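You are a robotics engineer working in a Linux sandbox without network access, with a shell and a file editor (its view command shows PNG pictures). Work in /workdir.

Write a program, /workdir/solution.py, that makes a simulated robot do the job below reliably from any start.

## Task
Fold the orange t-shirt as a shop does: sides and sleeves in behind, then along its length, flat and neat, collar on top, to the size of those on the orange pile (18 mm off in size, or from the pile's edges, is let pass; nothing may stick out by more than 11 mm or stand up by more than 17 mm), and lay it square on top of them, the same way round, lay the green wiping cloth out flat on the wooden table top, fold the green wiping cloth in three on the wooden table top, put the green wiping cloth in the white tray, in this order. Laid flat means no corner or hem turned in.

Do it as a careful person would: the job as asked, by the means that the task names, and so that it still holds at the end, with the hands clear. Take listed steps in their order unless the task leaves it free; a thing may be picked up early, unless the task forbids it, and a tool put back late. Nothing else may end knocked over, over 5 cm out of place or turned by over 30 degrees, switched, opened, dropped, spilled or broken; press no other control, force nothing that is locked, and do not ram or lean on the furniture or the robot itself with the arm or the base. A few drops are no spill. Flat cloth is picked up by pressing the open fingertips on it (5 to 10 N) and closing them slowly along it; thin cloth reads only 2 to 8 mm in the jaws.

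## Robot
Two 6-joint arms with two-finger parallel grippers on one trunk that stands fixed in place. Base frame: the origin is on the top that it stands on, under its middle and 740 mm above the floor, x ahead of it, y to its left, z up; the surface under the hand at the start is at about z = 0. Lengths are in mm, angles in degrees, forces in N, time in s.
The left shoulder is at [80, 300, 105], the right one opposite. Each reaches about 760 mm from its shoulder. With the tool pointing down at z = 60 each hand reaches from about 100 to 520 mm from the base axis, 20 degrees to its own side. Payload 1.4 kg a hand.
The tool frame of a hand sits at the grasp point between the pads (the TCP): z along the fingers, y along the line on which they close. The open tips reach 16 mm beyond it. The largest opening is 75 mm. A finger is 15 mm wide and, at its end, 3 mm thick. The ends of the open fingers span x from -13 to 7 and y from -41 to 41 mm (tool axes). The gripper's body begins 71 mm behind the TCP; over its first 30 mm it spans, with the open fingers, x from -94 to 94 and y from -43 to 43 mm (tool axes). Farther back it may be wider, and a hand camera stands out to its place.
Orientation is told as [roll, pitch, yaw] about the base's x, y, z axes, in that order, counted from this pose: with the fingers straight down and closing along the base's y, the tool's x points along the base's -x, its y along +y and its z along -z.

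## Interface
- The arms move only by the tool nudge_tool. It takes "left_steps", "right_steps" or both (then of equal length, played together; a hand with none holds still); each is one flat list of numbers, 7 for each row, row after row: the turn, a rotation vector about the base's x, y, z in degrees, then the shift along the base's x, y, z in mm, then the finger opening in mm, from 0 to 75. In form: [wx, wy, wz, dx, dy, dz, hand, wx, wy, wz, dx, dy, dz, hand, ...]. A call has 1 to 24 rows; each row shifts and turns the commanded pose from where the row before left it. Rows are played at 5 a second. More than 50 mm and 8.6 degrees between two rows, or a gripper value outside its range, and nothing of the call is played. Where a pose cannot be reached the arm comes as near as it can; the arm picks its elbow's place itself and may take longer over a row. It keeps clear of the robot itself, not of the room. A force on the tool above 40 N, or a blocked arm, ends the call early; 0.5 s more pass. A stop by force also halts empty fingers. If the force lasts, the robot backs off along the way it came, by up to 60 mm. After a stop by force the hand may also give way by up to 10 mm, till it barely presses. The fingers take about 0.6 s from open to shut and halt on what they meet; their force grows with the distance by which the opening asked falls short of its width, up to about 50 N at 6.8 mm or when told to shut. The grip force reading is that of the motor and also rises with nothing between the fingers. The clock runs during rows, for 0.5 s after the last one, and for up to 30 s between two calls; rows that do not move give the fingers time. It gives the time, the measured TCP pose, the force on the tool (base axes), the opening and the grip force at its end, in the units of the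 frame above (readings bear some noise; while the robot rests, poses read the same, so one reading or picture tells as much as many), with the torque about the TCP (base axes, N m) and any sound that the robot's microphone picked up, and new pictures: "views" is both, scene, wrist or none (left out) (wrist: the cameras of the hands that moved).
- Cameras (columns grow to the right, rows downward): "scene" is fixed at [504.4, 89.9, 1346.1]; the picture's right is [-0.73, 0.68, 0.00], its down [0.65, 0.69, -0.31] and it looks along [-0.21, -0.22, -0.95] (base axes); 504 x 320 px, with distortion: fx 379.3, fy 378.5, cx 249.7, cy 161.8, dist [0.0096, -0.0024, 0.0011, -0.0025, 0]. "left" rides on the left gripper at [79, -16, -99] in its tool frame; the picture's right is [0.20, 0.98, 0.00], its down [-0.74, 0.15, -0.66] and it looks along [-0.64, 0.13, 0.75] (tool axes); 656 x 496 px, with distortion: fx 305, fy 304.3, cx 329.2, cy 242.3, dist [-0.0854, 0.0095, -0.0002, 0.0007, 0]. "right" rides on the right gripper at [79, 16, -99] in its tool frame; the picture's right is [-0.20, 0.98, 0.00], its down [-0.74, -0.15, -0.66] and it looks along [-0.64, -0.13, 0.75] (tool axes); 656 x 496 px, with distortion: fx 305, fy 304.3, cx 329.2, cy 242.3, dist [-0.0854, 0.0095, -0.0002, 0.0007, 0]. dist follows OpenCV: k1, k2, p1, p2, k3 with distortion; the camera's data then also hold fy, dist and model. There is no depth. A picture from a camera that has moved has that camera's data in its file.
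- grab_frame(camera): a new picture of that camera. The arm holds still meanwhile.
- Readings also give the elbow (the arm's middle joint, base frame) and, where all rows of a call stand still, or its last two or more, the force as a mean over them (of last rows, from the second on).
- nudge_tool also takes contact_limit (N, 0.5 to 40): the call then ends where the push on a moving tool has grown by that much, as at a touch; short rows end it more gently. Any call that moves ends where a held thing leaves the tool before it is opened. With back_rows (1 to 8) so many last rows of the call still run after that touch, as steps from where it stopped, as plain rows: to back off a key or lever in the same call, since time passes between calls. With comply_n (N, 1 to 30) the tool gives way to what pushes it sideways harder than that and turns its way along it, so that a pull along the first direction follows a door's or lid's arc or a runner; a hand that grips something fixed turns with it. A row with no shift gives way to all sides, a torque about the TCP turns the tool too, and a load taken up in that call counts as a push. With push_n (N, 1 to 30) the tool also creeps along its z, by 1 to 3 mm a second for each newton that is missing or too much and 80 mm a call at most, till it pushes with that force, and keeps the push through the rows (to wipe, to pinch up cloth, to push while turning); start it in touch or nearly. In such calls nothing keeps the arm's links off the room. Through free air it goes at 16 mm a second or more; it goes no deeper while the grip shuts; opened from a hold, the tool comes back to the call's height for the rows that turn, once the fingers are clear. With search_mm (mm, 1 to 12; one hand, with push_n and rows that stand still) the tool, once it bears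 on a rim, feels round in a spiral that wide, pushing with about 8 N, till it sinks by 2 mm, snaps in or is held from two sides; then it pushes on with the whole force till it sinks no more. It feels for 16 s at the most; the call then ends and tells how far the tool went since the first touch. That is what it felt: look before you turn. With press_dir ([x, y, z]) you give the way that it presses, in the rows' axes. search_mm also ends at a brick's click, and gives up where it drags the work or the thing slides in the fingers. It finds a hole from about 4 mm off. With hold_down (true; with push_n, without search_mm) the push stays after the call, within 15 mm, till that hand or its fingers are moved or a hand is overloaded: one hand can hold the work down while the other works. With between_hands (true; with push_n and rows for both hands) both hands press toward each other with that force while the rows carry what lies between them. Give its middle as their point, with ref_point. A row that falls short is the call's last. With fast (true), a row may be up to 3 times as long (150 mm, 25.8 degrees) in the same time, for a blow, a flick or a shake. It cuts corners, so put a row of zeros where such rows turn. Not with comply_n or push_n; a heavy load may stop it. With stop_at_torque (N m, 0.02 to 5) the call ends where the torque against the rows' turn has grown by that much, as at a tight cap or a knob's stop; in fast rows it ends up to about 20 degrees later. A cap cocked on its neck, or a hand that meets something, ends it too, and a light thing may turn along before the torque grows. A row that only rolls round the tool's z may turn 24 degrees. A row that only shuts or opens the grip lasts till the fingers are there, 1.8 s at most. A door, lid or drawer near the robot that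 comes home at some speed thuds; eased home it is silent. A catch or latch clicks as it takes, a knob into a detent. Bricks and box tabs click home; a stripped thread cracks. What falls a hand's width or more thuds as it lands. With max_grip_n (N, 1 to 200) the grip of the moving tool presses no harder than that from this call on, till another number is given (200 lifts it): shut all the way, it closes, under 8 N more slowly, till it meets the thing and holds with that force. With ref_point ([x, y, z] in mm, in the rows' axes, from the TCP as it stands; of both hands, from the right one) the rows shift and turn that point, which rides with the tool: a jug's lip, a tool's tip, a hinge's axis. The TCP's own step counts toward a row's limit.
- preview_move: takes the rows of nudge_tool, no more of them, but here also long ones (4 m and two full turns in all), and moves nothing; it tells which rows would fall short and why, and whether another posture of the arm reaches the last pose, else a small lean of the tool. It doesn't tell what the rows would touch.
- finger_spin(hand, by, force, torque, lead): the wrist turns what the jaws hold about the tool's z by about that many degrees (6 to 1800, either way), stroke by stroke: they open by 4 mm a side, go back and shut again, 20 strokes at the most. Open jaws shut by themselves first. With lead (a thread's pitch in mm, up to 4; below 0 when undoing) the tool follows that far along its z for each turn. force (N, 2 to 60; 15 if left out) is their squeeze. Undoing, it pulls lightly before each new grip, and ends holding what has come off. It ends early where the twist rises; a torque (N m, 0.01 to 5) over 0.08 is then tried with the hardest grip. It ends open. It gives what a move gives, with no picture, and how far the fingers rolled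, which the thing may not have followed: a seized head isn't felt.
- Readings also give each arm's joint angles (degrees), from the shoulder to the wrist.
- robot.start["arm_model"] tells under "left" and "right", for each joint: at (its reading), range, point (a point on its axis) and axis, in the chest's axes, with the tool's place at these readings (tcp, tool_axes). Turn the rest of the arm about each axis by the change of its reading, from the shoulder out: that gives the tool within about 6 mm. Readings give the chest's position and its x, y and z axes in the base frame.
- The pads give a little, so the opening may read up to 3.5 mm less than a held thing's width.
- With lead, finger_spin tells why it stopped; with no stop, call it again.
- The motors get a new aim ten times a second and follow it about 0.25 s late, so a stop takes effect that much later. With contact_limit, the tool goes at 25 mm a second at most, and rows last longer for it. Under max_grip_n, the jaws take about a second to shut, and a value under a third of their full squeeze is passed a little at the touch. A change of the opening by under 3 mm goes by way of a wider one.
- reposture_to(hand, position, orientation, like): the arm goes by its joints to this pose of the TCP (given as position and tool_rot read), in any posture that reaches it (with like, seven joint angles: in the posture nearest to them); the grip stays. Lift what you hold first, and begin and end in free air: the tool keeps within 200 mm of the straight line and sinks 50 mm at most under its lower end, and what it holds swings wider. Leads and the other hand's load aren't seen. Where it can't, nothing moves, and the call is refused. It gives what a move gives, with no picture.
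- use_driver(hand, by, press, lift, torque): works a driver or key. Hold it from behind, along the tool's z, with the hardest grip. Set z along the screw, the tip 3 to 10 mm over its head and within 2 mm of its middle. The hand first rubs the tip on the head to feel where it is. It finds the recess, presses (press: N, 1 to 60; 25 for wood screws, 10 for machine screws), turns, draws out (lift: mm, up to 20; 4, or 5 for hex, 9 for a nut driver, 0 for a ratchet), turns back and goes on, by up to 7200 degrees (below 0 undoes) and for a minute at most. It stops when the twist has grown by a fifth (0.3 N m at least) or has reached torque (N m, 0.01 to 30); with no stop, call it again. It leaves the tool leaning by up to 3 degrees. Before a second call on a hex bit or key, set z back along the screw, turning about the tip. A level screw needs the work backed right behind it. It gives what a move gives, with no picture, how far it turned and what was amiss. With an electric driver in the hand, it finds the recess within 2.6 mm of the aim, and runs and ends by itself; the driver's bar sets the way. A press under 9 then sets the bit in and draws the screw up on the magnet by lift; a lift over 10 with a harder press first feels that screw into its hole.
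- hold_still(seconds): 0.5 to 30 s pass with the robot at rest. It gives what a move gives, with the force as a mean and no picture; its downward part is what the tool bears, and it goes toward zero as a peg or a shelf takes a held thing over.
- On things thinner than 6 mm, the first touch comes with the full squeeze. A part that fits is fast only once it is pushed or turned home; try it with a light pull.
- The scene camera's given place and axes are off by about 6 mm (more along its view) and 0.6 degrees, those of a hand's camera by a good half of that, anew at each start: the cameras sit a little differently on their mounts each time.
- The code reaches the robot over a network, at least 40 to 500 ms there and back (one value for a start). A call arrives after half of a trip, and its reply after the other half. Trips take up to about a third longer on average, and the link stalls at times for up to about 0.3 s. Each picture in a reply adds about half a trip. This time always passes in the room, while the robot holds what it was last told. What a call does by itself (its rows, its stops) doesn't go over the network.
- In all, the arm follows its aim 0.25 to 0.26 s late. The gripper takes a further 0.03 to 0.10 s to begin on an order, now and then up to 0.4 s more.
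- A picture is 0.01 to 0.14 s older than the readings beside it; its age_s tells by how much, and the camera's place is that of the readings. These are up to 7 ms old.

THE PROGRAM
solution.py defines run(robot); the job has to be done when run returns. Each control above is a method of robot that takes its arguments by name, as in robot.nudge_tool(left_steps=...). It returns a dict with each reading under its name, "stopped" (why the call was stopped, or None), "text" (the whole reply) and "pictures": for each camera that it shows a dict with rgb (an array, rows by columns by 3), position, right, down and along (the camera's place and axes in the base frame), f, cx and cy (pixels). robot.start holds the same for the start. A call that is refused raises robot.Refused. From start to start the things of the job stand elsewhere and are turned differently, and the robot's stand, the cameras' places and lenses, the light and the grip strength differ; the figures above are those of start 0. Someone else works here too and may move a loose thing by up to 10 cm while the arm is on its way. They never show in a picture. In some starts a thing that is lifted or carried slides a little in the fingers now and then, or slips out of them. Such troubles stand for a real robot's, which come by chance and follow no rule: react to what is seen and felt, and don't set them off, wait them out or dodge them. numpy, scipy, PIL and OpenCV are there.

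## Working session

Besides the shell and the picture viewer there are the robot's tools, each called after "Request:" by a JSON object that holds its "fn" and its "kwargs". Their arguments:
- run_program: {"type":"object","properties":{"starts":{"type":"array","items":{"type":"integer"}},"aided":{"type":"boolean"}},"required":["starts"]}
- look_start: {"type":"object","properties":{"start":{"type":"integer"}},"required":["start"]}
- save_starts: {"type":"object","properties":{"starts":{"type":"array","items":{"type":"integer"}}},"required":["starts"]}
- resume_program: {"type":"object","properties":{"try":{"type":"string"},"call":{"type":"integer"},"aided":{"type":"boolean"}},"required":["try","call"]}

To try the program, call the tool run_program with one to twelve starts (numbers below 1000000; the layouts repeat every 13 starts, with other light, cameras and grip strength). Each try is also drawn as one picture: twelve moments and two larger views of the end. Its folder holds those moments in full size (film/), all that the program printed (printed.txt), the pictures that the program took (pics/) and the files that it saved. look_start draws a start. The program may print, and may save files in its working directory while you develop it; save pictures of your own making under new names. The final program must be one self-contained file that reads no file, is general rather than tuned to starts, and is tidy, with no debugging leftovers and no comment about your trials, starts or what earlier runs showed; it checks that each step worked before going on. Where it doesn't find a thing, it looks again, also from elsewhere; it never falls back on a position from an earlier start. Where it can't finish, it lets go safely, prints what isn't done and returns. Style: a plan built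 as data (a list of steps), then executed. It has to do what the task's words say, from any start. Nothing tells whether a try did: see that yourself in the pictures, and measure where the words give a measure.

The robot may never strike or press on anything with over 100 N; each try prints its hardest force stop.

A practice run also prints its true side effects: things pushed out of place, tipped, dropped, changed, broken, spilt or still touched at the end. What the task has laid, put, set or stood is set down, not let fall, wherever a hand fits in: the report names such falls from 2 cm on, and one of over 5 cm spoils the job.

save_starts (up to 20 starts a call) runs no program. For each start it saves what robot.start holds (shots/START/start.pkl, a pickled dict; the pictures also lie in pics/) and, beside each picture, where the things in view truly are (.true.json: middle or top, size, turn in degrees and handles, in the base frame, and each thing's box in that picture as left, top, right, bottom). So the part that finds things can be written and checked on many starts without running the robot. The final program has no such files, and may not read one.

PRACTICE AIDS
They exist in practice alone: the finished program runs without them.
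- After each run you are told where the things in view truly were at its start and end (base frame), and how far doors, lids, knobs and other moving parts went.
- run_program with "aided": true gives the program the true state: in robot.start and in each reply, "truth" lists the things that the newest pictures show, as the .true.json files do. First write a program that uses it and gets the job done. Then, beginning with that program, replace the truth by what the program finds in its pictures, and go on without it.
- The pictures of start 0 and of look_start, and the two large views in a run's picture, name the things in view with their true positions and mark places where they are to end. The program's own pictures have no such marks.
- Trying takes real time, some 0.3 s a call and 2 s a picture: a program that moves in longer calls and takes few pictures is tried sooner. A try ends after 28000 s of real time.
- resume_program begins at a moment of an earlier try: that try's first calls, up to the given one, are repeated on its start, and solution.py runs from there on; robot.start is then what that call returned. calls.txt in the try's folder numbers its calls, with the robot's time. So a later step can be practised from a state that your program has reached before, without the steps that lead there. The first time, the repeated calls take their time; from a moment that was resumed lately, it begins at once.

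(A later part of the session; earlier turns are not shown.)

```bash
cd /workdir; cat src/d_see.py src/e_hand.py
```

```text
# ------------------------------------------------------------------ seeing

TABLE = Grid((-80, 820), (-820, 480), 2.0)
CLOTH_Z = 3.0
FINGER = [(x, y, z) for z, xs, ys in ((16, (4, -10), (0, 3)), (-55, (16, -42), (0, 26)), (-72, (16, -42), (0, 26)))
          for x in xs for y in ys]
GRIPPER_BODY = [(x, y, z) for x in (-40, 15) for y in (-52, 52) for z in (-72, -100)]


class Picture(Camera):
    """A camera's picture with its colours sorted: a score above zero means cloth of that colour."""

    def __init__(self, picture):
        super().__init__(picture)
        smooth = cv2.GaussianBlur(self.rgb.astype(np.float32), (0, 0), 0.6)
        logs = np.log(smooth + 6)
        self.bright = smooth.max(axis=2)
        self.red, self.yellow = logs[..., 0] - logs[..., 1], logs[..., 1] - logs[..., 2]
        warm = self.red[(self.bright > 70) & (self.yellow > 0.2) & (self.red > 0.05)]
        split = 0.38
        for _ in range(4):
            low, high = warm[warm < split], warm[warm >= split]
            if min(len(low), len(high)) > 500:
                split = float(np.clip((np.median(low) + np.median(high)) / 2, 0.32, 0.44))
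        lit = np.percentile(self.bright[self.yellow > 0.2], 70) if len(warm) else 150
        split = split + 0.28 * np.maximum(1 - self.bright / lit, 0)
        self.wood = (self.red > -0.2) & (self.red < split) & (self.yellow > 0.1) & (self.bright > 35)
        tone = np.median((self.red + self.yellow)[self.wood & (self.yellow > 0.22)]) if self.wood.any() else 0.5
        white = np.minimum(np.minimum(0.6 * tone - self.red - self.yellow, self.red + 0.2), self.bright / 80 - 1)
        orange = np.minimum(self.red - split, self.yellow - 0.25)
        enclosed = cv2.morphologyEx(cv2.morphologyEx((orange > 0).astype(np.uint8), cv2.MORPH_OPEN, disc(1)), cv2.MORPH_CLOSE, disc(12))
        printed = ndimage.binary_fill_holes(enclosed) & (cv2.dilate((white > -0.2 * tone).astype(np.uint8), disc(3)) > 0)
        self.score = {"orange": np.where(printed, np.maximum(orange, 0.1), orange), "green": -0.2 - self.red, "white": white}
        self.hidden = np.zeros(self.wood.shape, np.uint8)

    def hide_gripper(self, pose):
        """Marks what the fingers and the gripper's body cover in a hand camera's picture."""
        parts = [[(x, sign * (pose.opening / 2 + y), z) for x, y, z in FINGER] for sign in (1, -1)] + [GRIPPER_BODY]
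        for part in parts:
            pixels = self.project(pose.tcp + np.array(part) @ pose.tool.T)
            cv2.fillConvexPoly(self.hidden, cv2.convexHull(pixels[pixels[:, 0] > -5000].astype(np.int32)), 1)
        self.hidden = cv2.dilate(self.hidden, disc(14))

    def hide_arm(self, skeleton):
        radii = 55 * self.focal[0] / np.linalg.norm(skeleton - self.position, axis=1)
        for pixel, radius in zip(self.project(skeleton), radii):
            cv2.circle(self.hidden, (int(pixel[0]), int(pixel[1])), int(radius), 1, -1)

    def mapped(self, mask, level):
        """A mask of the picture on the table map, without what the robot hides."""
        return TABLE.draw(self, (mask & (self.hidden == 0)).astype(np.uint8), level, cv2.INTER_NEAREST) > 0

    def patches(self, colour, level, least_area, within=True):
        """The areas of that colour on the table map, largest first."""
        mask = ((TABLE.draw(self, self.score[colour], level) > 0) & within).astype(np.uint8)
        labels, _ = ndimage.label(cv2.morphologyEx(mask, cv2.MORPH_OPEN, disc(1)))
        areas = np.bincount(labels.ravel())[1:] * TABLE.cell ** 2
        return [Patch(labels == k + 1, colour, level) for k in np.argsort(-areas) if areas[k] >= least_area]

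    def edge_pixels(self, colour):
        """Pixels where cloth of that colour borders on bare wood."""
        cloth = cv2.morphologyEx((self.score[colour] > 0).astype(np.uint8), cv2.MORPH_OPEN, disc(2))
        wood = cv2.morphologyEx((self.wood & (cloth == 0)).astype(np.uint8), cv2.MORPH_OPEN, disc(2))
        dark = cv2.dilate(((self.bright < 40) & (self.red < 0.45) & (cloth == 0)).astype(np.uint8), disc(5))
        rim = (cloth > cv2.erode(cloth, disc(1))) & (cv2.dilate(wood, disc(3)) > 0) & (dark == 0) & (self.hidden == 0)
        rows, cols = np.nonzero(rim)
        return np.column_stack([cols, rows]).astype(float)


def disc(radius):
    return cv2.getStructuringElement(cv2.MORPH_ELLIPSE, (2 * radius + 1, 2 * radius + 1))


class Patch:
    """A connected area on the table map."""

    pose = doubt = np.zeros(0)

    def __init__(self, mask, colour, level, grid=TABLE):
        self.mask, self.colour, self.level, self.grid = ndimage.binary_fill_holes(mask), colour, level, grid
        rows, cols = np.nonzero(self.mask)
        self.points = grid.to_base(np.column_stack([cols, rows]))
        self.area = len(rows) * grid.cell ** 2
        self.centre = self.points.mean(axis=0)
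        inside = self.mask.astype(np.uint8)
        contour = max(cv2.findContours(inside, cv2.RETR_EXTERNAL, cv2.CHAIN_APPROX_NONE)[0], key=len)
        self.outline = grid.to_base(contour[:, 0])
        inner, outer = (cv2.distanceTransform(m, cv2.DIST_L2, cv2.DIST_MASK_PRECISE) for m in (inside, 1 - inside))
        self.field = cv2.GaussianBlur(np.where(self.mask, 0.5 - inner, outer - 0.5).astype(float), (0, 0), 1.0) * grid.cell

    def outermost(self, heading):
        reach = self.outline @ along(heading)
        return self.outline[reach > reach.max() - 2].mean(axis=0)

    def distance(self, xy, eye=None, pose=None):
        """How far points lie outside the patch; below zero inside."""
        cells = self.grid.to_cells(np.reshape(xy, (-1, 2)))
        return ndimage.map_coordinates(self.field, [cells[:, 1], cells[:, 0]], order=1, mode="nearest")


class Frame:
    """A place and a heading on the table: u runs along the heading, v to its left."""

    def __init__(self, origin, heading):
        self.origin, self.heading = np.array(origin, float), wrap(heading)
        self.axes = np.array([along(heading), along(heading + 90)])

    def local(self, xy):
        return (np.asarray(xy) - self.origin) @ self.axes.T

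    def place(self, u, v):
        return self.origin + np.array([u, v]) @ self.axes


def fit_line(points):
    """Offset and slope of v over u through the points, heeding outliers little."""
    u, v = np.asarray(points, float).T
    weights = np.ones(len(u))
    for _ in range(6):
        slope, offset = np.polyfit(u, v, 1, w=weights)
        weights = 1 / np.sqrt(1 + ((v - offset - slope * u) / 3) ** 2)
    return offset, slope


def box_frame(patch, heading):
    """The middle and axis of a roughly oblong patch, within 45 degrees of `heading`, its length and its width."""
    centre, _, angle = cv2.minAreaRect(patch.outline.astype(np.float32))
    frame = Frame(centre, heading + wrap(angle - heading, 90))
    for _ in range(2):
        local = frame.local(patch.outline)
        low, high = local[:, 0].min(), local[:, 0].max()
        inset = min(35, (high - low) / 4)
        sides = local[(local[:, 0] > low + inset) & (local[:, 0] < high - inset)]
        middle = (sides[:, 1].min() + sides[:, 1].max()) / 2
        left, right = fit_line(sides[sides[:, 1] > middle]), fit_line(sides[sides[:, 1] < middle])
        frame = Frame(frame.place((low + high) / 2, (left[0] + right[0]) / 2),
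                      frame.heading + math.degrees((left[1] + right[1]) / 2))
    return frame, np.ptp(frame.local(patch.outline)[:, 0]), left[0] - right[0]


class Block:
    """An upright prism on the table whose outline is known and whose pose (x, y, heading) is sought."""

    doubt = np.array([25.0, 25.0, 8.0])

    def __init__(self, colour, half_outline, foot, level):
        half = np.array(half_outline, float)
        self.colour, self.foot, self.level = colour, foot, level
        self.shape, self.pose = np.vstack([half, half[::-1] * [1, -1]]), None
        self.length, self.width = np.ptp(self.shape, axis=0)

    @property
    def frame(self):
        return Frame(self.pose[:2], self.pose[2])

    def distance(self, xy, eye, pose):
        """How far points on the top's level lie outside the prism as it looks from the eye."""
        frame = Frame(pose[:2], pose[2])
        eye_xy = frame.local(eye[:2])
        foot = eye_xy + (self.shape - eye_xy) * (eye[2] - self.level) / (eye[2] - self.foot)
        sides = spatial.ConvexHull(np.vstack([self.shape, foot])).equations
        return (frame.local(xy) @ sides[:, :2].T + sides[:, 2]).max(axis=1)

    def search(self, inside, outside, headings):
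        """Takes the pose that best agrees with two masks of the table map; gives the share of it that was seen."""
        evidence = (inside.astype(np.float32) - outside)[::2, ::2]
        reach = int(np.linalg.norm(self.shape, axis=1).max() / (2 * TABLE.cell)) + 10
        best = -math.inf
        for heading in headings:
            cells = reach - (self.shape @ Frame((0, 0), heading).axes)[:, ::-1] / (2 * TABLE.cell)
            body = cv2.fillPoly(np.zeros((2 * reach + 1,) * 2, np.uint8), [np.round(cells).astype(np.int32)], 1)
            ring = cv2.dilate(body, disc(4)) - body
            votes = cv2.filter2D(evidence, -1, body - 0.5 * ring.astype(np.float32), borderType=cv2.BORDER_CONSTANT)
            row, col = np.unravel_index(np.argmax(votes), votes.shape)
            if votes[row, col] / body.sum() > best:
                best, self.pose = votes[row, col] / body.sum(), np.array([*TABLE.to_base([2 * col, 2 * row]), heading])
        return best


class Sighting:
    """The edges of one colour in a picture, as rays from a camera whose pose is only roughly known.

    A hand camera's error is a shift, which takes the hand's readings to the map, and a turn in the tool's axes about its tip.
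    """

    def __init__(self, picture, colour, hand=None, shift=(0, 0), spread=0.0, sag=0.0, skew=(0, 0, 0)):
        pixels = picture.edge_pixels(colour)
        self.rays = picture.rays(pixels) if len(pixels) else np.zeros((0, 3))
        self.position, self.spread, self.fit = picture.position, spread, 0.0
        self.pivot, self.axes = (picture.position, np.eye(3)) if hand is None else (hand.tip, hand.tool)
        self.error = np.array([*shift, -sag, *skew], float)
        self.doubt = np.full(6, 1e-3) if hand is None else np.array([spread, spread, 3.0, 1.7, 1.7, 3.0])

    @property
    def shift(self):
        return self.error[:2]

    def cast(self, level, error=None, chosen=slice(None)):
        """Where the rays meet a level, and the eye that they come from."""
        error = self.error if error is None else error
        spin = Rotation.from_rotvec(self.axes @ error[3:], degrees=True).as_matrix()
        eye, rays = self.pivot + error[:3] + spin @ (self.position - self.pivot), self.rays[chosen] @ spin.T
        return (eye + rays * ((level - eye[2]) / np.minimum(rays[:, 2:], -0.05)))[:, :2], eye


def align(thing, sightings):
    """Fits sightings to a patch or a block; a block's pose is fitted with them. Sets each one's share that fits."""
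    parts = []
    for sighting in sightings:
        points, eye = sighting.cast(thing.level)
        if len(points) >= 30:
            by_hand = sighting.spread > 0
            far = np.linalg.norm(points - sighting.pivot[:2], axis=1) * by_hand
            gate = 25 + 1.5 * sighting.spread + 0.1 * far
            chosen = np.nonzero((far < 260) & (np.abs(thing.distance(points, eye, thing.pose)) < gate))[0]
            if len(chosen) >= 30:
                chosen = chosen[::max(1, len(chosen) // 300)]
                parts.append((sighting, chosen, 1.5 + far[chosen] / 100 + 1.5 * (not by_hand)))
    if not parts:
        return

    def gaps(values, k):
        sighting, chosen, noise = parts[k]
        return thing.distance(*sighting.cast(thing.level, values[6 * k:6 * k + 6], chosen), values[6 * len(parts):]) / noise

    def misfit(values, reach):
        every = [gaps(values, k) for k in range(len(parts))]
        softened = [math.sqrt(40 / len(e)) * np.sign(e) * reach * np.sqrt(np.log1p((e / reach) ** 2)) for e in every]
        return np.concatenate(softened + [(values - prior) / doubt])

    values = prior = np.concatenate([part[0].error for part in parts] + [thing.pose])
    doubt = np.concatenate([part[0].doubt for part in parts] + [thing.doubt])
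    for reach in (8.0, 3.0, 1.5):
        values = optimize.least_squares(misfit, values, x_scale=doubt, max_nfev=20, args=(reach,)).x
    for k, (sighting, _, _) in enumerate(parts):
        sighting.error, sighting.fit = values[6 * k:6 * k + 6], float(np.mean(np.abs(gaps(values, k)) < 2))
    thing.pose = values[6 * len(parts):]


def shirt_frame(patch):
    """The mirror axis of a spread shirt, from the top of its shoulders toward its hem, and its misfit."""
    outline = patch.outline[::3]

    def misfit(v):
        frame = Frame(patch.centre + v[1] * along(v[0] + 90), v[0])
        return patch.distance(frame.origin + (frame.local(outline) * [1, -1]) @ frame.axes)

    start = min(np.arange(0, 180, 3.0), key=lambda heading: np.abs(misfit([heading, 0])).mean())
    fit = optimize.least_squares(misfit, [start, 0.0], loss="soft_l1", f_scale=3).x
    frame = Frame(patch.centre + fit[1] * along(fit[0] + 90), fit[0])
    local = frame.local(patch.outline)
    if local[np.argmax(np.abs(local[:, 1])), 0] > 0:
        frame = Frame(frame.origin, frame.heading + 180)
    top = frame.local(patch.outline)[:, 0].min()
    return Frame(frame.place(top, 0), frame.heading), float(np.abs(misfit(fit)).mean())


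def cuff_of(patch, frame, sign):
    """The outer tip and the lower corner of the sleeve on the side `sign` of the frame; None if it is not spread out."""
    local = frame.local(patch.outline) * [1, sign]
    body = np.median([side_of(patch, frame, u, sign) for u in np.linspace(0.6, 0.9, 7) * local[:, 0].max()])
    if local[:, 1].max() < max(body + 55, 225):
        return None
    sleeve = local[local[:, 1] > body + 20]
    tip, corner = sleeve[np.argmax(sleeve[:, 1])], sleeve[np.argmax(sleeve @ [1, 0.4])]
    return frame.place(*(tip * [1, sign])), frame.place(*(corner * [1, sign]))


def side_of(patch, frame, u, sign):
    """How far the patch reaches from the frame's axis at u, on the side `sign`."""
    local = frame.local(patch.outline)
    return (local[np.abs(local[:, 0] - u) < 8, 1] * sign).max(initial=-100)


# ---------------------------------------------------------------- handling

HOVER = 42.0
HELD = 0.6
HANDED = {"left": 1, "right": -1}
FREE_TABLE = np.array([380.0, -230.0])


class Setback(Exception):
    """A step did not work out; it may be tried again."""


def check(condition, otherwise):
    if not condition:
        raise Setback(otherwise)


def ease(t):
    return (1 - math.cos(math.pi * t)) / 2


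def seek(rig, finder, what, parking=PARKED):
    """What `finder` makes of the first view in which it finds the thing."""
    for picture in rig.views(parking):
        found = finder(picture)
        if found is not None:
            return found
        log("not found", what)  #dev
< truncated lines 305-310 >
...)

    def locate(points):
        local = frame.local(points)
        near = local[(np.abs(local[:, 1]) < 14) & (np.abs(local[:, 0]) < 30), 0]
        return frame.place(np.median(near), 0) if len(near) >= 5 else None
    return locate


def by_corner(xy, normal, toward, back):
    """Finds the point of that edge that lies `back` short of the corner in the direction `toward`."""
    def locate(points):
        edge = on_edge(xy - 12 * along(toward), normal)(points)
        if edge is None:
            return None
        end = on_edge(edge - 24 * along(normal) + (back + 12) * along(toward), toward)(points)
        return edge + (12 if end is None else (end - edge) @ along(toward) - back) * along(toward)
    return locate


def at_tip(xy, normal, inset):
    """Finds the point `inset` inside the outermost one toward `normal` near a point."""
    def locate(points):
        near = points[np.linalg.norm(points - xy, axis=1) < 42]
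        reach = near @ along(normal)
        return near[reach > reach.max() - 2].mean(axis=0) - inset * along(normal) if len(near) >= 12 else None
    return locate


class Grip:
    """A pinch: the inner finger rests `bite` inside an edge point, and the outer one comes to it from `outside` that point.

    The hand rolls by up to `scoop` so that the outer finger stays on the table while the inner one is `thickness` above it.
    It presses down with `force`, and inward with `lead` against the outer finger's friction. A hold reads `least` or more.
    """

    def __init__(self, edge, normal, bite, heading, locate=None, outside=8.0, thickness=4.0, scoop=15.0, lean=0,
                 force=6.0, lead=0.0, least=HELD):
        self.edge, self.normal, self.bite, self.heading = np.array(edge), normal, bite, heading
        self.locate, self.outside = locate or on_edge(edge, normal), outside
        self.thickness, self.scoop, self.lean = thickness, scoop, lean
        self.force, self.lead, self.least = force, lead, least
        self.pose = self.shift = None

    @property
    def span(self):
        return min((self.bite + self.outside) / abs(along(self.heading + 90) @ along(self.normal)), 74)

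    @property
    def jaws(self):
        """Where the jaws meet, on the map."""
        return self.edge - self.bite * along(self.normal)


def sight(rig, side, colour):
    hand = rig.read(side)
    return Sighting(rig.look(side), colour, hand, *rig.offsets.at(side, hand.tip), 0.6 * rig.contact(side, hand.tip), rig.droop(hand))


def learn(rig, side, sighting):
    """Keeps what a sighting tells of the map, unless it fits badly or is so far off that the thing must have moved."""
    expected, doubt = rig.offsets.at(side, sighting.pivot)
    log("reg", side, sighting.pivot, "pred", expected, round(doubt), sighting.error, round(sighting.fit, 2))  #dev
    if sighting.fit > 0.6 and np.linalg.norm(sighting.shift - expected) < 3 * doubt:
        rig.offsets.add(side, sighting.pivot[:2] + sighting.shift, sighting.shift)


def carry(rig, paths, **options):
    """Moves hands that hold cloth, and makes sure that they still do."""
    stop = rig.move(paths, **options)
    show(rig, "carry", paths)  #dev
    check(stop is None, stop)
    check(all(rig.read(side).opening > HELD for side in paths), "the cloth slipped from the fingers")


def settle(rig, goals, speed=80.0):
    """Corrects the hands once for what their readings lag behind the goals."""
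    lag = {side: np.clip(rig.read(side).tip - goal.tip, -15, 15) * [1, 1, 0] for side, goal in goals.items()}
    if max(np.linalg.norm(v) for v in lag.values()) > 3:
        rig.move({side: [rig.aim[side].shifted(-lag[side])] for side in goals}, speed=speed)
        show(rig, "settled", goals)  #dev


def pinching_tool(rig, side, grip, rolls=range(0, 46, 5)):
    """The steepest axes with which a hand reaches a grip, its outer finger no higher than its inner one, and their margin."""
    arm, xy = rig.arms[side], rig.offsets.to_arm(side, grip.jaws)
    inward = -np.sign(along(grip.heading + 90) @ along(grip.normal))
    best, most = None, -math.inf
    for lean, roll in sorted(((lean, roll) for lean in range(grip.lean, 46, 3) for roll in rolls), key=lambda tilt: math.hypot(*tilt)):
        tool, shut = (tool_axes(grip.heading, lean, inward * angle) for angle in (roll, max(roll, grip.scoop)))
        room = min(min(margin, 119 - abs(q[5])) for q, margin in (arm.solve(at_height(xy, HOVER + 8), tool), arm.solve(at_height(xy, 5), shut)))
        if room > most:
            room = min(room, rig.headroom(side, Pose(at_height(xy, 0), shut)) - 3)
        if room > most:
            best, most = tool, room
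        if most > 5:
            break
    return best, most


def pinch(rig, patch, grips, sure=True):
    """Takes hold of a cloth with one hand or both; a hand that catches too little tries again, deeper and rolled otherwise."""
    for thicker in (3, -5, None):
        close_on(rig, patch, grips, sure)
        grips = {side: grip for side, grip in grips.items() if rig.read(side).opening < (grip.least if thicker else HELD)}
        if not grips:
            return
        log("MISS", list(grips))  #dev
        let_go(rig, {side: grip.normal for side, grip in grips.items()}, 22, 8)
        for grip in grips.values():
            grip.bite, grip.thickness = grip.bite + 4, max(grip.thickness + (thicker or 0), 0)
    raise Setback("the fingers shut on nothing")


def close_on(rig, patch, grips, sure):
    """Looks at each grip's place from close by, presses and shuts the fingers there, and leaves that pose in the grip."""
    for side, grip in grips.items():
        grip.shift = rig.offsets.at(side, grip.jaws)[0]
    tools = {side: pinching_tool(rig, side, grip)[0] for side, grip in grips.items()}

    def pose(side, share=0.0, height=0.0):
        grip, tool = grips[side], tools[side]
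        opening, sign = grip.span * (1 - share), np.sign(tool[:2, 1] @ along(grip.normal))
        roll = min(math.degrees(math.asin(min(grip.thickness / max(opening, 1), 1))), grip.scoop)
        tool = turn(np.cross(UP, sign * tool[:, 1]), max(roll + math.degrees(math.asin(sign * tool[2, 1])), 0)) @ tool
        outer = sign * tool[:, 1]
        xy = grip.jaws - grip.shift + opening * outer[:2]
        return Pose(at_height(xy, rig.contact(side, xy) + height) - outer * opening / 2, tool, opening)

    def pressed(side, share, effort=1.0):
        grip = grips[side]
        lead = -grip.lead * min(4 * share, 1) * along(grip.normal)
        return rig.pressing(side, pose(side, share).shifted(-lag[side]), effort * grip.force, lead)

    stop = rig.travel({side: pose(side, 0, HOVER) for side in grips})
    show(rig, "above", grips)  #dev
    check(stop is None, stop)
    for side, grip in grips.items():
        sighting = sight(rig, side, patch.colour)
        align(patch, [sighting])
        if sure:
            learn(rig, side, sighting)
        edge = grip.locate(sighting.cast(patch.level)[0])
        log("edge", side, grip.edge, edge, "head", round(grip.heading), "tool", tools[side][:, 2].round(2).tolist(), "normal", round(grip.normal), "fit", round(sighting.fit, 2))  #dev
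        check(edge is not None or sighting.fit > 0.6 or not sure, "the cloth is not where it was seen")
        grip.edge, grip.shift = grip.edge if edge is None else edge, sighting.shift
    rig.move({side: [pose(side, 0, 26), pose(side, 0, 14)] for side in grips})
    lag = {side: np.clip(rig.read(side).tip - rig.aim[side].tip, -12, 12) * [1, 1, 0] for side in grips}
    rig.move({side: [pressed(side, 0, 0), pressed(side, 0, 0.8)] for side in grips})
    show(rig, "press", grips); [wrist(rig, s, "press") for s in grips if SEE]  #dev
    shares = np.linspace(0, 1, math.ceil(min(grip.span for grip in grips.values()) / 6) + 1)[1:]
    rig.move({side: [pressed(side, share) for share in shares] for side in grips}, speed=400)
    show(rig, "shut", grips); [wrist(rig, s, "shut") for s in grips if SEE]  #dev
    for side, grip in grips.items():
        grip.pose = pose(side, 1)
    rig.move({side: [grip.pose.shifted(8 * UP)] for side, grip in grips.items()})
    show(rig, "held", grips)  #dev


def let_go(rig, ways, opening=22.0, slide=30.0):
    """Opens each hand, its lower finger staying put, and draws it away: first level toward the heading given, then up."""
    def path(side):
        start, way = rig.aim[side], at_height(along(ways[side]), 0)
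        rise = abs(start.tool[2, 1]) * opening / 2
        return [start.shifted(way + rise * UP, opening), start.shifted(slide * way + (rise + 2) * UP, opening),
                start.shifted((slide + 6) * way + 55 * UP, opening)]

    if rig.move({side: path(side) for side in ways}, grip_speed=60, speed=120):
        rig.move({side: path(side) for side in ways}, grip_speed=60, speed=120)
    show(rig, "free", ways)  #dev


def put_down(rig):
    """Lowers whatever the hands hold to the free part of the table, lets go, and raises the hands."""
    shut = [side for side in SIDES if rig.aim[side].opening < 5]
    holding = [side for side in shut if rig.read(side).opening > HELD]
    if holding:
        middle = np.mean([rig.aim[side].tip for side in shut], axis=0)
        way = FREE_TABLE - middle[:2] if middle[1] > -60 else np.zeros(2)
        if way.any():
            for shift in (0 * way, way):
                rig.move({side: [rig.tilted(side, rig.aim[side].tip[:2] + shift, 340, rig.aim[side].tool)] for side in shut})
        rig.move({side: [rig.tilted(side, rig.aim[side].tip[:2], 20, rig.aim[side].tool)] for side in holding})
        let_go(rig, {side: 90 * HANDED[side] for side in holding})
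    low = [side for side in SIDES if rig.aim[side].tip[2] < 120]
    if low:
        rig.move({side: [rig.tilted(side, rig.aim[side].tip[:2], 125, rig.aim[side].tool, 22)] for side in low})


def slide(rig, routes, spin=0.0):
    """Presses shut fingertips on a cloth and draws it over the table, each hand along its route of map points."""
    paths = {}
    for side, route in routes.items():
        route = [rig.offsets.to_arm(side, xy) for xy in route]
        route = route[:1] + [b + 11 * unit(b - a) for a, b in zip(route, route[1:])]
        spots = route[:1] + [xy for a, b in zip(route, route[1:]) for xy in np.linspace(a, b, 6)[1:]]
        close = min(np.linalg.norm(xy - rig.arms[side].base[:2]) for xy in route) < 195
        heading = rig.arms[side].outward(np.mean(route, axis=0)) + 80 * close
        poses = [rig.pose(side, xy, rig.contact(side, xy), heading + spin * k / (len(spots) - 1), 0) for k, xy in enumerate(spots)]
        paths[side] = [poses[0].shifted(50 * UP), poses[0]] + [rig.pressing(side, pose, 5.0) for pose in poses] + [poses[-1].shifted(50 * UP)]
    stop = rig.travel({side: path[0] for side, path in paths.items()})
    stop = stop or rig.move({side: path[1:] for side, path in paths.items()}, speed=120)
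    show(rig, "slid", routes)  #dev
    check(stop is None, stop)


def held_tool(side, heading, spin=0.0, tilt=0.0):
    """A hand on a side edge, turned about the upright by `spin` and leaning outward by `tilt`."""
    return turn(at_height(along(heading), 0), -HANDED[side] * tilt) @ tool_axes(heading + spin)


class Berth:
    """Where a folded cloth is to lie: on a block at the height `top`. `tool` gives a hand's axes for the cloth's heading."""

    def __init__(self, block, top, thickness, tool, offset=(0.0, 0.0)):
        self.block, self.top, self.thickness, self.tool = block, top, thickness, tool
        self.offset, self.shifts = offset, {}

    def pose(self, rig, side, u, v, z, opening=0):
        xy = self.block.frame.place(u + self.offset[0], v + self.offset[1])
        shift = rig.offsets.at(side, xy)[0] + self.shifts.get(side, 0)
        return rig.tilted(side, xy - shift, self.top + z + rig.contact(side, xy), self.tool(side, self.block.frame.heading), opening)

    def survey(self, rig, u, v):
        """Each hand looks at the block from just above the place where it will let go."""
        goals = {side: self.pose(rig, side, u, sign * v, self.thickness + 35, 70) for side, sign in HANDED.items()}
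        stop = rig.travel({side: rig.tilted(side, goal.tip[:2] + [-60, -40], goal.tip[2] + 60, goal.tool, 70) for side, goal in goals.items()})
        stop = stop or rig.travel(goals)
        show(rig, "survey")  #dev
        check(stop is None, stop)
        sightings = {side: sight(rig, side, self.block.colour) for side in SIDES}
        before = self.block.pose
        align(self.block, list(sightings.values()))
        log("block", before, self.block.pose, [t for t in rig.reply.get("truth", []) if t["name"].startswith(("folded", "white"))][:1])  #dev
        for side, sighting in sightings.items():
            learn(rig, side, sighting)
        for side, sighting in sightings.items():
            self.shifts[side] = (sighting.shift - rig.offsets.at(side, sighting.pivot[:2] + sighting.shift)[0]) * (sighting.fit > 0.4)
        rig.travel({side: rig.pose(side, xy, 150, -30 * HANDED[side], 70) for side, xy in (("left", (400, -40)), ("right", (420, -270)))})
        check(max(sighting.fit for sighting in sightings.values()) > 0.4 and np.linalg.norm((self.block.pose - before)[:2]) < 45,
              "the place for the cloth is not where it was seen")


def hand_over(rig, grips, frame, length, berth, drag, drop, tension=3.0):
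    """Lifts a folded cloth by one end till it hangs, sets its free end on the berth's near side and draws it out from there."""
    end = np.sign(frame.local(grips["left"].jaws)[0])
    local = {side: frame.local(grip.jaws) * [end, 1] + [0, tension * HANDED[side]] for side, grip in grips.items()}
    hang = length / 2 + np.mean([at[0] for at in local.values()])
    log("jaws", local, "hang", round(hang))  #dev

    def lifted(side, share, z):
        start = grips[side].pose
        tool = start.toward(Pose(start.tip, berth.tool(side, frame.heading), 0), share).tool
        return rig.tilted(side, start.tip[:2] + [-end * 0.6 * hang * share ** 2, tension * HANDED[side]] @ frame.axes, z, tool, 0)

    def laid(side, short, z):
        return berth.pose(rig, side, local[side][0] - short, local[side][1], z)

    carry(rig, {side: [lifted(side, share, 15 + share * hang) for share in (0.25, 0.5, 0.75, 1)]
                + [lifted(side, 1, berth.top + berth.thickness + hang + 20)] for side in grips}, speed=170)
    snap(rig, "hang"); [wrist(rig, s, "hang") for s in grips]  #dev
    rig.obstacles[berth.block] = berth.top + berth.thickness
    carry(rig, {side: [laid(side, hang + drag, hang + berth.thickness + 14)] for side in grips}, speed=200)
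    path = [(hang + drag, hang + 14), *np.linspace((hang + drag - 12, hang - 6), (34, drop + 16), 6), (12, drop + 4), (0, drop)]
    carry(rig, {side: [laid(side, short, z) for short, z in path] for side in grips}, speed=130)
    settle(rig, {side: laid(side, 0, drop) for side in grips})
    snap(rig, "laid", z=berth.top); [wrist(rig, s, "laid") for s in grips]  #dev
```

```bash
cd /workdir; sed -n 28,40p src/e_hand.py; cat src/f_shirt.py src/h_plan.py
```

```text
        if found is not None:
            return found
        log("not found", what)  #dev
    raise Setback(what + " is not in sight")


def on_edge(xy, normal):
    """Finds the edge that faces `normal` near a point."""
    frame = Frame(xy, normal)

    def locate(points):
        local = frame.local(points)
        near = local[(np.abs(local[:, 1]) < 14) & (np.abs(local[:, 0]) < 30), 0]


# --------------------------------------------------------------- the shirt

PILE_OUTLINE = ((122, 88), (100, 96), (50, 103), (-10, 107), (-75, 108), (-102, 98), (-120, 84))
PILE_TOP, PACKET_THICKNESS = 41.0, 24.0
STRIP_Z, PACKET_Z = 7.0, 10.0
HALF_WIDTH = 99.0


class Job:
    """What is known so far about the things on the table."""

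    def __init__(self):
        self.pile = Block("orange", PILE_OUTLINE, 6.0, 33.0)
        self.shirt_at = self.axis = self.green_at = self.tray = None
        self.stacked = False


def find_shirt(rig, job, level):
    """The shirt's patch on the table map; the pile is found along with it."""
    pile = job.pile

    def shirt_in(picture):
        eye = picture.position
        above = eye[:2] + (TABLE.points().reshape(-1, 2) - eye[:2]) * (eye[2] - pile.level) / (eye[2] - level)
        clear = pile.pose is None or pile.distance(above, eye, pile.pose).reshape(TABLE.shape) > 5
        found = picture.patches("orange", level, 100000 if job.shirt_at is None else 30000, clear)
        near = [patch for patch in found if job.shirt_at is None or np.linalg.norm(patch.centre - job.shirt_at) < 200]
        return near[0] if near else None

    def pile_in(picture):
        inside = picture.mapped(picture.score["orange"] > 0, pile.level) & (shirt.field > 12)
        before = pile.pose
        if pile.search(inside, picture.mapped(picture.wood, pile.level) & ~inside, np.arange(-42, 43, 3)) < 0.25:
            pile.pose = before
            return None
        align(pile, [Sighting(picture, "orange")])
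        return pile

    shirt = seek(rig, shirt_in, "the shirt")
    job.shirt_at = shirt.centre
    rig.obstacles[seek(rig, pile_in, "the pile")] = PILE_TOP
    return shirt


def find_axis(rig, job, sign):
    """The shirt, and its axis: from its symmetry while it is spread, later from its folded left edge if that has moved."""
    shirt = find_shirt(rig, job, CLOTH_Z)
    axis, misfit = shirt_frame(shirt) if sign > 0 else (job.axis, 0)
    if sign < 0:
        top = axis.local(shirt.outline)[:, 0].min()
        offset, slope = fit_line([(u, side_of(shirt, axis, top + u, 1) - HALF_WIDTH - 4) for u in np.linspace(70, 440, 12)])
        if max(abs(top), abs(offset), abs(offset + 480 * slope)) > 22:
            axis = Frame(axis.place(top, offset), axis.heading + math.degrees(slope))
    if job.axis is None or misfit < 3.5 and (sign < 0 or cuff_of(shirt, axis, sign)):
        job.axis = axis
    return shirt, job.axis


def side_is_in(rig, job, sign):
    shirt, axis = find_axis(rig, job, sign)
    log("side", sign, axis.origin, round(axis.heading, 1), profile(shirt, axis))  #dev
    return (axis.local(shirt.outline)[:, 1] * sign).max() < HALF_WIDTH + 26


def fold_edge(rig, line, sign):
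    """Offset and slope of a side fold's edge from its line, outward; None if the arm hides too much of it."""
    picture = rig.look("scene")
    local = line.local(picture.on_level(picture.edge_pixels("orange"), STRIP_Z)) * [1, sign]
    local = local[(local[:, 0] > 60) & (local[:, 0] < 470) & (np.abs(local[:, 1] - 8) < 38)]
    if len(local) < 18 or np.ptp(local[:, 0]) < 160:
        return None
    offset, slope = fit_line(local)
    return offset + 2, slope


def fold_side(rig, job, sign, drop):
    """Takes a sleeve by its cuff, or else what sticks out most, and lays it over in a low arc, which draws the side along."""
    (shirt, axis), side, short = find_axis(rig, job, sign), "right", 18.0
    cuff, normal = cuff_of(shirt, axis, sign), axis.heading + 90 * sign
    edge = np.mean(cuff, axis=0) if cuff else shirt.outermost(normal)
    if cuff:
        normal = heading_of(cuff[1] - cuff[0]) + 90 * sign
    grip = Grip(edge, normal, 28, wrap(normal + 90, 180), outside=12, thickness=3, scoop=10)
    pinch(rig, shirt, {side: grip})

    line = Frame(axis.place(0, sign * HALF_WIDTH), axis.heading)
    u, v = line.local(grip.jaws)
    start, z = grip.pose.tip[:2], grip.pose.tip[2]
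    end, inward = rig.offsets.to_arm(side, line.place(u, -sign * max(sign * v - short, 20))), -sign * line.axes[1]
    heading = wrap(2 * line.heading - grip.heading)

    def pose(xy, height, share=1.0):
        tool = tool_axes(grip.heading + wrap(heading - grip.heading) * share, 0, sign * 25 * min(1, 1.5 * share))
        return rig.tilted(side, xy, z + height, tool, 0)

    carry(rig, {side: [pose(start + (end - start) * ease(t), 10 + (drop - 3) * t + 0.38 * abs(v) * math.sin(math.pi * t), ease(t))
                       for t in np.linspace(0.1, 1, 10)]})
    for gain in (0.8, 1.0):
        edge = fold_edge(rig, line, sign)
        log("fold edge", edge)  #dev
        if edge is None:
            end = end + inward * short * (gain < 1)
            break
        offset, slope = edge
        end = end + inward * np.clip(2 * gain * (offset + slope * u), -4, 45) - line.axes[0] * np.clip(1.6 * slope * abs(v), -20, 20)
        carry(rig, {side: [pose(end, drop + 7 * (gain < 1))]}, speed=80)
    rig.move({side: [pose(end, drop)]}, speed=80)
    let_go(rig, {side: heading - 90 * sign}, 20, 55)


def find_strip(rig, job):
    """The shirt with both sides in, its length and its width. The job's axis then runs from its collar to its hem."""
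    strip = find_shirt(rig, job, STRIP_Z)
    frame, length, width = box_frame(strip, job.axis.heading)
    check(length > 420 and width < 2 * HALF_WIDTH + 45, "the shirt does not lie in a strip")
    job.axis = Frame(frame.place(-length / 2, 0), frame.heading)
    return strip, length, width


def strip_reach(rig, axis, length, width):
    """How near a strip's shoulder lies to the right arm, and how far its hem from the left one."""
    return (np.linalg.norm(axis.place(42, -width / 2 + 10) - rig.arms["right"].base[:2]),
            np.linalg.norm(axis.place(length - 45, width / 2 - 10) - rig.arms["left"].base[:2]))


def strip_in_reach(rig, job):
    strip, length, width = find_strip(rig, job)
    near, far = strip_reach(rig, job.axis, length, width)
    log("strip", job.axis.origin, round(job.axis.heading, 1), round(length), round(width), "near", round(near), "far", round(far), profile(strip, job.axis))  #dev
    return near > 187 and far < 690


def swing_strip(rig, job):
    """Slides the hem end of the strip to the left, as far as the pile lets it, till both hands reach both of its ends."""
    _, length, width = find_strip(rig, job)
    pivot, pile = job.axis.place(0.15 * length, 0), job.pile
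    for heading in np.arange(0, 24.0):
        goal = Frame(pivot - 0.15 * length * along(heading), heading)
        while strip_reach(rig, goal, length, width)[0] < 208:
            goal = Frame(goal.place(3, 0), heading)
        edge = np.array([goal.place(u, width / 2) for u in np.linspace(0, length, 12)])
        if pile.distance(edge, at_height(pile.pose, 1000), pile.pose).min() < 45 or strip_reach(rig, goal, length, width)[1] < 645:
            break
    spot = (0.75 * length, width / 2 - 25)
    slide(rig, {"right": [job.axis.place(*spot), goal.place(*spot)]}, goal.heading - job.axis.heading)
    job.shirt_at = goal.place(length / 2, 0)


def hem_ahead(rig, side, frame, u, v):
    """How far beyond u a hand's camera sees the hem, by that hand's own readings; None if it does not see it."""
    sighting = sight(rig, side, "orange")
    local = (frame.local(sighting.cast(STRIP_Z)[0] - sighting.shift) - [u, v]) * [1, HANDED[side]]
    near = local[(np.abs(local[:, 0]) < 30) & (local[:, 1] > -70) & (local[:, 1] < 8), 0]
    return float(np.median(near)) if len(near) >= 25 else None


def fold_length(rig, job, spin=75.0, bite=20, beyond=-2.0, thickness=6.0, back=30, wider=4.0, release=(30, 30)):
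    """Both hands take the shoulders and lay them on the hem."""
    strip, length, _ = find_strip(rig, job)
    frame, grips = job.axis, {}
    for side, sign in HANDED.items():
        normal, edge = frame.heading + 90 * sign, frame.place(back, sign * side_of(strip, frame, back + 16, sign))
        grips[side] = Grip(edge, normal, bite, frame.heading, by_corner(edge, normal, frame.heading + 180, back),
                           outside=10, thickness=thickness, force=5.0, lead=2.0 * (side == "left"))
    pinch(rig, strip, grips)
    local = {side: frame.local(grip.jaws) for side, grip in grips.items()}
    middle = (side_of(strip, frame, length - 40, 1) - side_of(strip, frame, length - 40, -1)) / 2
    log("jaws", local, middle)  #dev
    hems = {side: rig.offsets.to_arm(side, frame.place(length, middle / 2 + local[side][1] + sign * wider)) for side, sign in HANDED.items()}

    def pose(side, t):
        start, end = grips[side].pose.tip, hems[side] + (beyond - local[side][0]) * frame.axes[0]
        z = start[2] + 10 + 16 * t + 80 * max(math.sin(math.pi * t), 0) ** 0.7
        lean = 30 * min(1, 4 * t) * (1 if side == "right" else min(1, 2.5 * (1 - t)))
        tool = held_tool(side, frame.heading, HANDED[side] * spin * min(1, 2 * t), lean)
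        return rig.tilted(side, start[:2] + (end - start[:2]) * ease(t), z, tool, 0)

    carry(rig, {side: [pose(side, t) for t in np.linspace(0, 0.74, 11)[1:]] for side in SIDES}, speed=190)
    seen = {side: hem_ahead(rig, side, frame, *frame.local(hems[side])) for side in SIDES}
    log("hem", seen)  #dev
    known = [gap for gap in seen.values() if gap is not None] or [0.0]
    for side, gap in seen.items():
        hems[side] += (np.mean(known) if gap is None else gap) * frame.axes[0]
    carry(rig, {side: [pose(side, t) for t in np.linspace(0.74, 1, 5)[1:]] for side in SIDES}, speed=150)
    settle(rig, {side: pose(side, 1) for side in SIDES})
    let_go(rig, {"left": frame.heading, "right": frame.heading - 45}, *release)
    [wrist(rig, s, "landed") for s in SIDES]  #dev
    job.shirt_at = frame.place(0.75 * length, 0)


def find_packet(rig, job):
    """The shirt folded in half, its middle with the heading from fold to collar, its length and its width."""
    packet = find_shirt(rig, job, PACKET_Z)
    frame, length, width = box_frame(packet, job.axis.heading)
    log("packet", frame.origin, round(frame.heading, 1), round(length), round(width), round(packet.area / length / width, 2))  #dev
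    check(abs(length - job.pile.length) < 45 and abs(width - job.pile.width) < 40, "the shirt is not folded to the pile's size")
    return packet, frame, length, width


def is_halved(rig, job):
    return bool(find_packet(rig, job))


def is_turned(rig, job):
    return abs(wrap(find_packet(rig, job)[1].heading - 190)) < 28


def turn_round(rig, job, bite=32, final=384.0):
    """Tows the packet by its fold through a half circle, so that its collar end comes to face the robot."""
    (packet, frame, length, _), side, radius = find_packet(rig, job), "right", 170.0
    first = 180 + wrap(frame.heading - 90) + 90
    edge = on_edge(frame.place(-length / 2, 0), first)(packet.outline)
    check(edge is not None, "the packet has no straight fold")
    grip = Grip(edge, first, bite, first - 268, force=5.0)
    pinch(rig, packet, {side: grip})
    axle, goal = grip.pose.tip[:2] - radius * along(first), np.array([378.0, min(-200.0, job.pile.pose[1] - 325)])
    course = heading_of(goal - axle) % 360
    if first > 240 or np.linalg.norm(goal - axle) < 60:
        course = first
    stations = [(axle, a) for a in np.linspace(first, course, 3)]
    stations += [(axle + (goal - axle) * t, course) for t in np.linspace(0.2, 1, 5)]
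    stations += [(goal, a) for a in np.linspace(course, final, 14)[1:]]
    try:
        carry(rig, {side: [rig.tilted(side, centre + radius * along(a), grip.pose.tip[2] + 10, tool_axes(a - 268), 0)
                           for centre, a in stations]}, speed=200)
    finally:
        hand = rig.read(side)
        job.axis = Frame(hand.tip[:2], heading_of(hand.tool[:, 1]) - 10)
        job.shirt_at = job.axis.place(90, 0)
    let_go(rig, {side: final}, 30, 12)


def stack(rig, job, angle=60, inset=20, bite=14, thickness=8, scoop=20, lead=2.0, spin=(0, 0), tilt=12, drag=15, drop=16, tension=3,
          release=(32, 25), offset=(0, 0)):
    """Both hands lift the packet by the corners of its fold and draw it out on the pile."""
    packet, frame, length, width = find_packet(rig, job)
    frame, grips = Frame(frame.origin, frame.heading + 180), {}

    def tool(side, heading):
        return held_tool(side, heading, spin[side == "right"], tilt * (side == "left"))

    berth = Berth(job.pile, PILE_TOP, PACKET_THICKNESS, tool, offset)
    berth.survey(rig, 95, 80)
    for side, sign in HANDED.items():
        diagonal, normal = frame.heading + 45 * sign, frame.heading + angle * sign
        corner = packet.outermost(diagonal)
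        grips[side] = Grip(corner - inset * along(diagonal), normal, bite, normal - 90 * sign, at_tip(corner, diagonal, inset),
                           outside=inset + 10, thickness=thickness, scoop=scoop, lead=lead, least=2.0)
    pinch(rig, packet, grips)
    hand_over(rig, grips, frame, length, berth, drag, drop, tension)
    let_go(rig, {side: job.pile.frame.heading + 75 * sign for side, sign in HANDED.items()}, *release)
    job.stacked = True
    inspect_pile(rig, job)  #dev


def is_stacked(rig, job):
    """Whether the shirt was laid on the pile, and nothing orange lies beside that."""
    if not job.stacked:
        return False
    pile = Block("orange", PILE_OUTLINE, 6.0, PILE_TOP + 0.7 * PACKET_THICKNESS)

    def spread(picture):
        found = [patch for patch in picture.patches("orange", pile.level, 3000) if np.linalg.norm(patch.centre - job.pile.pose[:2]) < 600]
        return max((pile.distance(patch.outline, picture.position, job.pile.pose).max() for patch in found), default=None)

    beyond = seek(rig, spread, "the pile")
    log("beyond the pile", round(beyond))  #dev
    return beyond < 40


# ---------------------------------------------------------------- the plan

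class Step(NamedTuple):
    """What is to be reached, how, how to see that it is, and whether the next step can undo it."""

    aim: str
    act: Callable
    done: Callable
    tries: int = 3
    fragile: bool = False


PLAN = [
    Step("fold the shirt's left side in", partial(fold_side, sign=1, drop=15), partial(side_is_in, sign=1)),
    Step("fold the shirt's right side in", partial(fold_side, sign=-1, drop=22), partial(side_is_in, sign=-1)),
    Step("bring the shirt within reach of both hands", swing_strip, strip_in_reach, 4, True),
    Step("fold the shirt along its length", fold_length, is_halved),
    Step("turn the shirt the same way round as the pile", turn_round, is_turned),
    Step("lay the shirt on the pile", stack, is_stacked),
    Step("lay the green cloth out flat", lay_flat, partial(lies_in_thirds, thirds=3), 12, True),
    Step("fold the first third of the green cloth", partial(fold_third, thirds=3), partial(lies_in_thirds, thirds=2), 5, True),
    Step("fold the green cloth in three", partial(fold_third, thirds=2), partial(lies_in_thirds, thirds=1), 5, True),
    Step("put the green cloth in the tray", into_tray, is_in_tray, 4),
]


def holds(step, rig, job):
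    try:
        return step.done(rig, job)
    except Setback as trouble:
        log("not done:", step.aim, trouble)  #dev
        return False


def execute(plan, rig, job):
    """Works through the steps, going back to one that has come undone. Gives those that are not done."""
    index, tries = 0, [0] * len(plan)
    while index < len(plan):
        step = plan[index]
        if holds(step, rig, job):
            index += 1
        elif index and plan[index - 1].fragile and not holds(plan[index - 1], rig, job):
            index -= 1
        elif tries[index] == step.tries:
            break
        else:
            tries[index] += 1
            log("STEP", step.aim, "call", rig.robot.n, "t", rig.reply["clock"])  #dev
            try:
                step.act(rig, job)
            except (Setback, rig.robot.Refused) as trouble:
                print(f"Setback in the step '{step.aim}': {trouble}")
                log("SETBACK", trouble)  #dev
                put_down(rig)
    return plan[index:]


def run(robot):
    rig = Rig(robot)
    left_over = execute(PLAN, rig, Job())
    put_down(rig)
    rig.park()
    print("Not done: " + "; ".join(step.aim for step in left_over) if left_over else "All steps are done.")
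```

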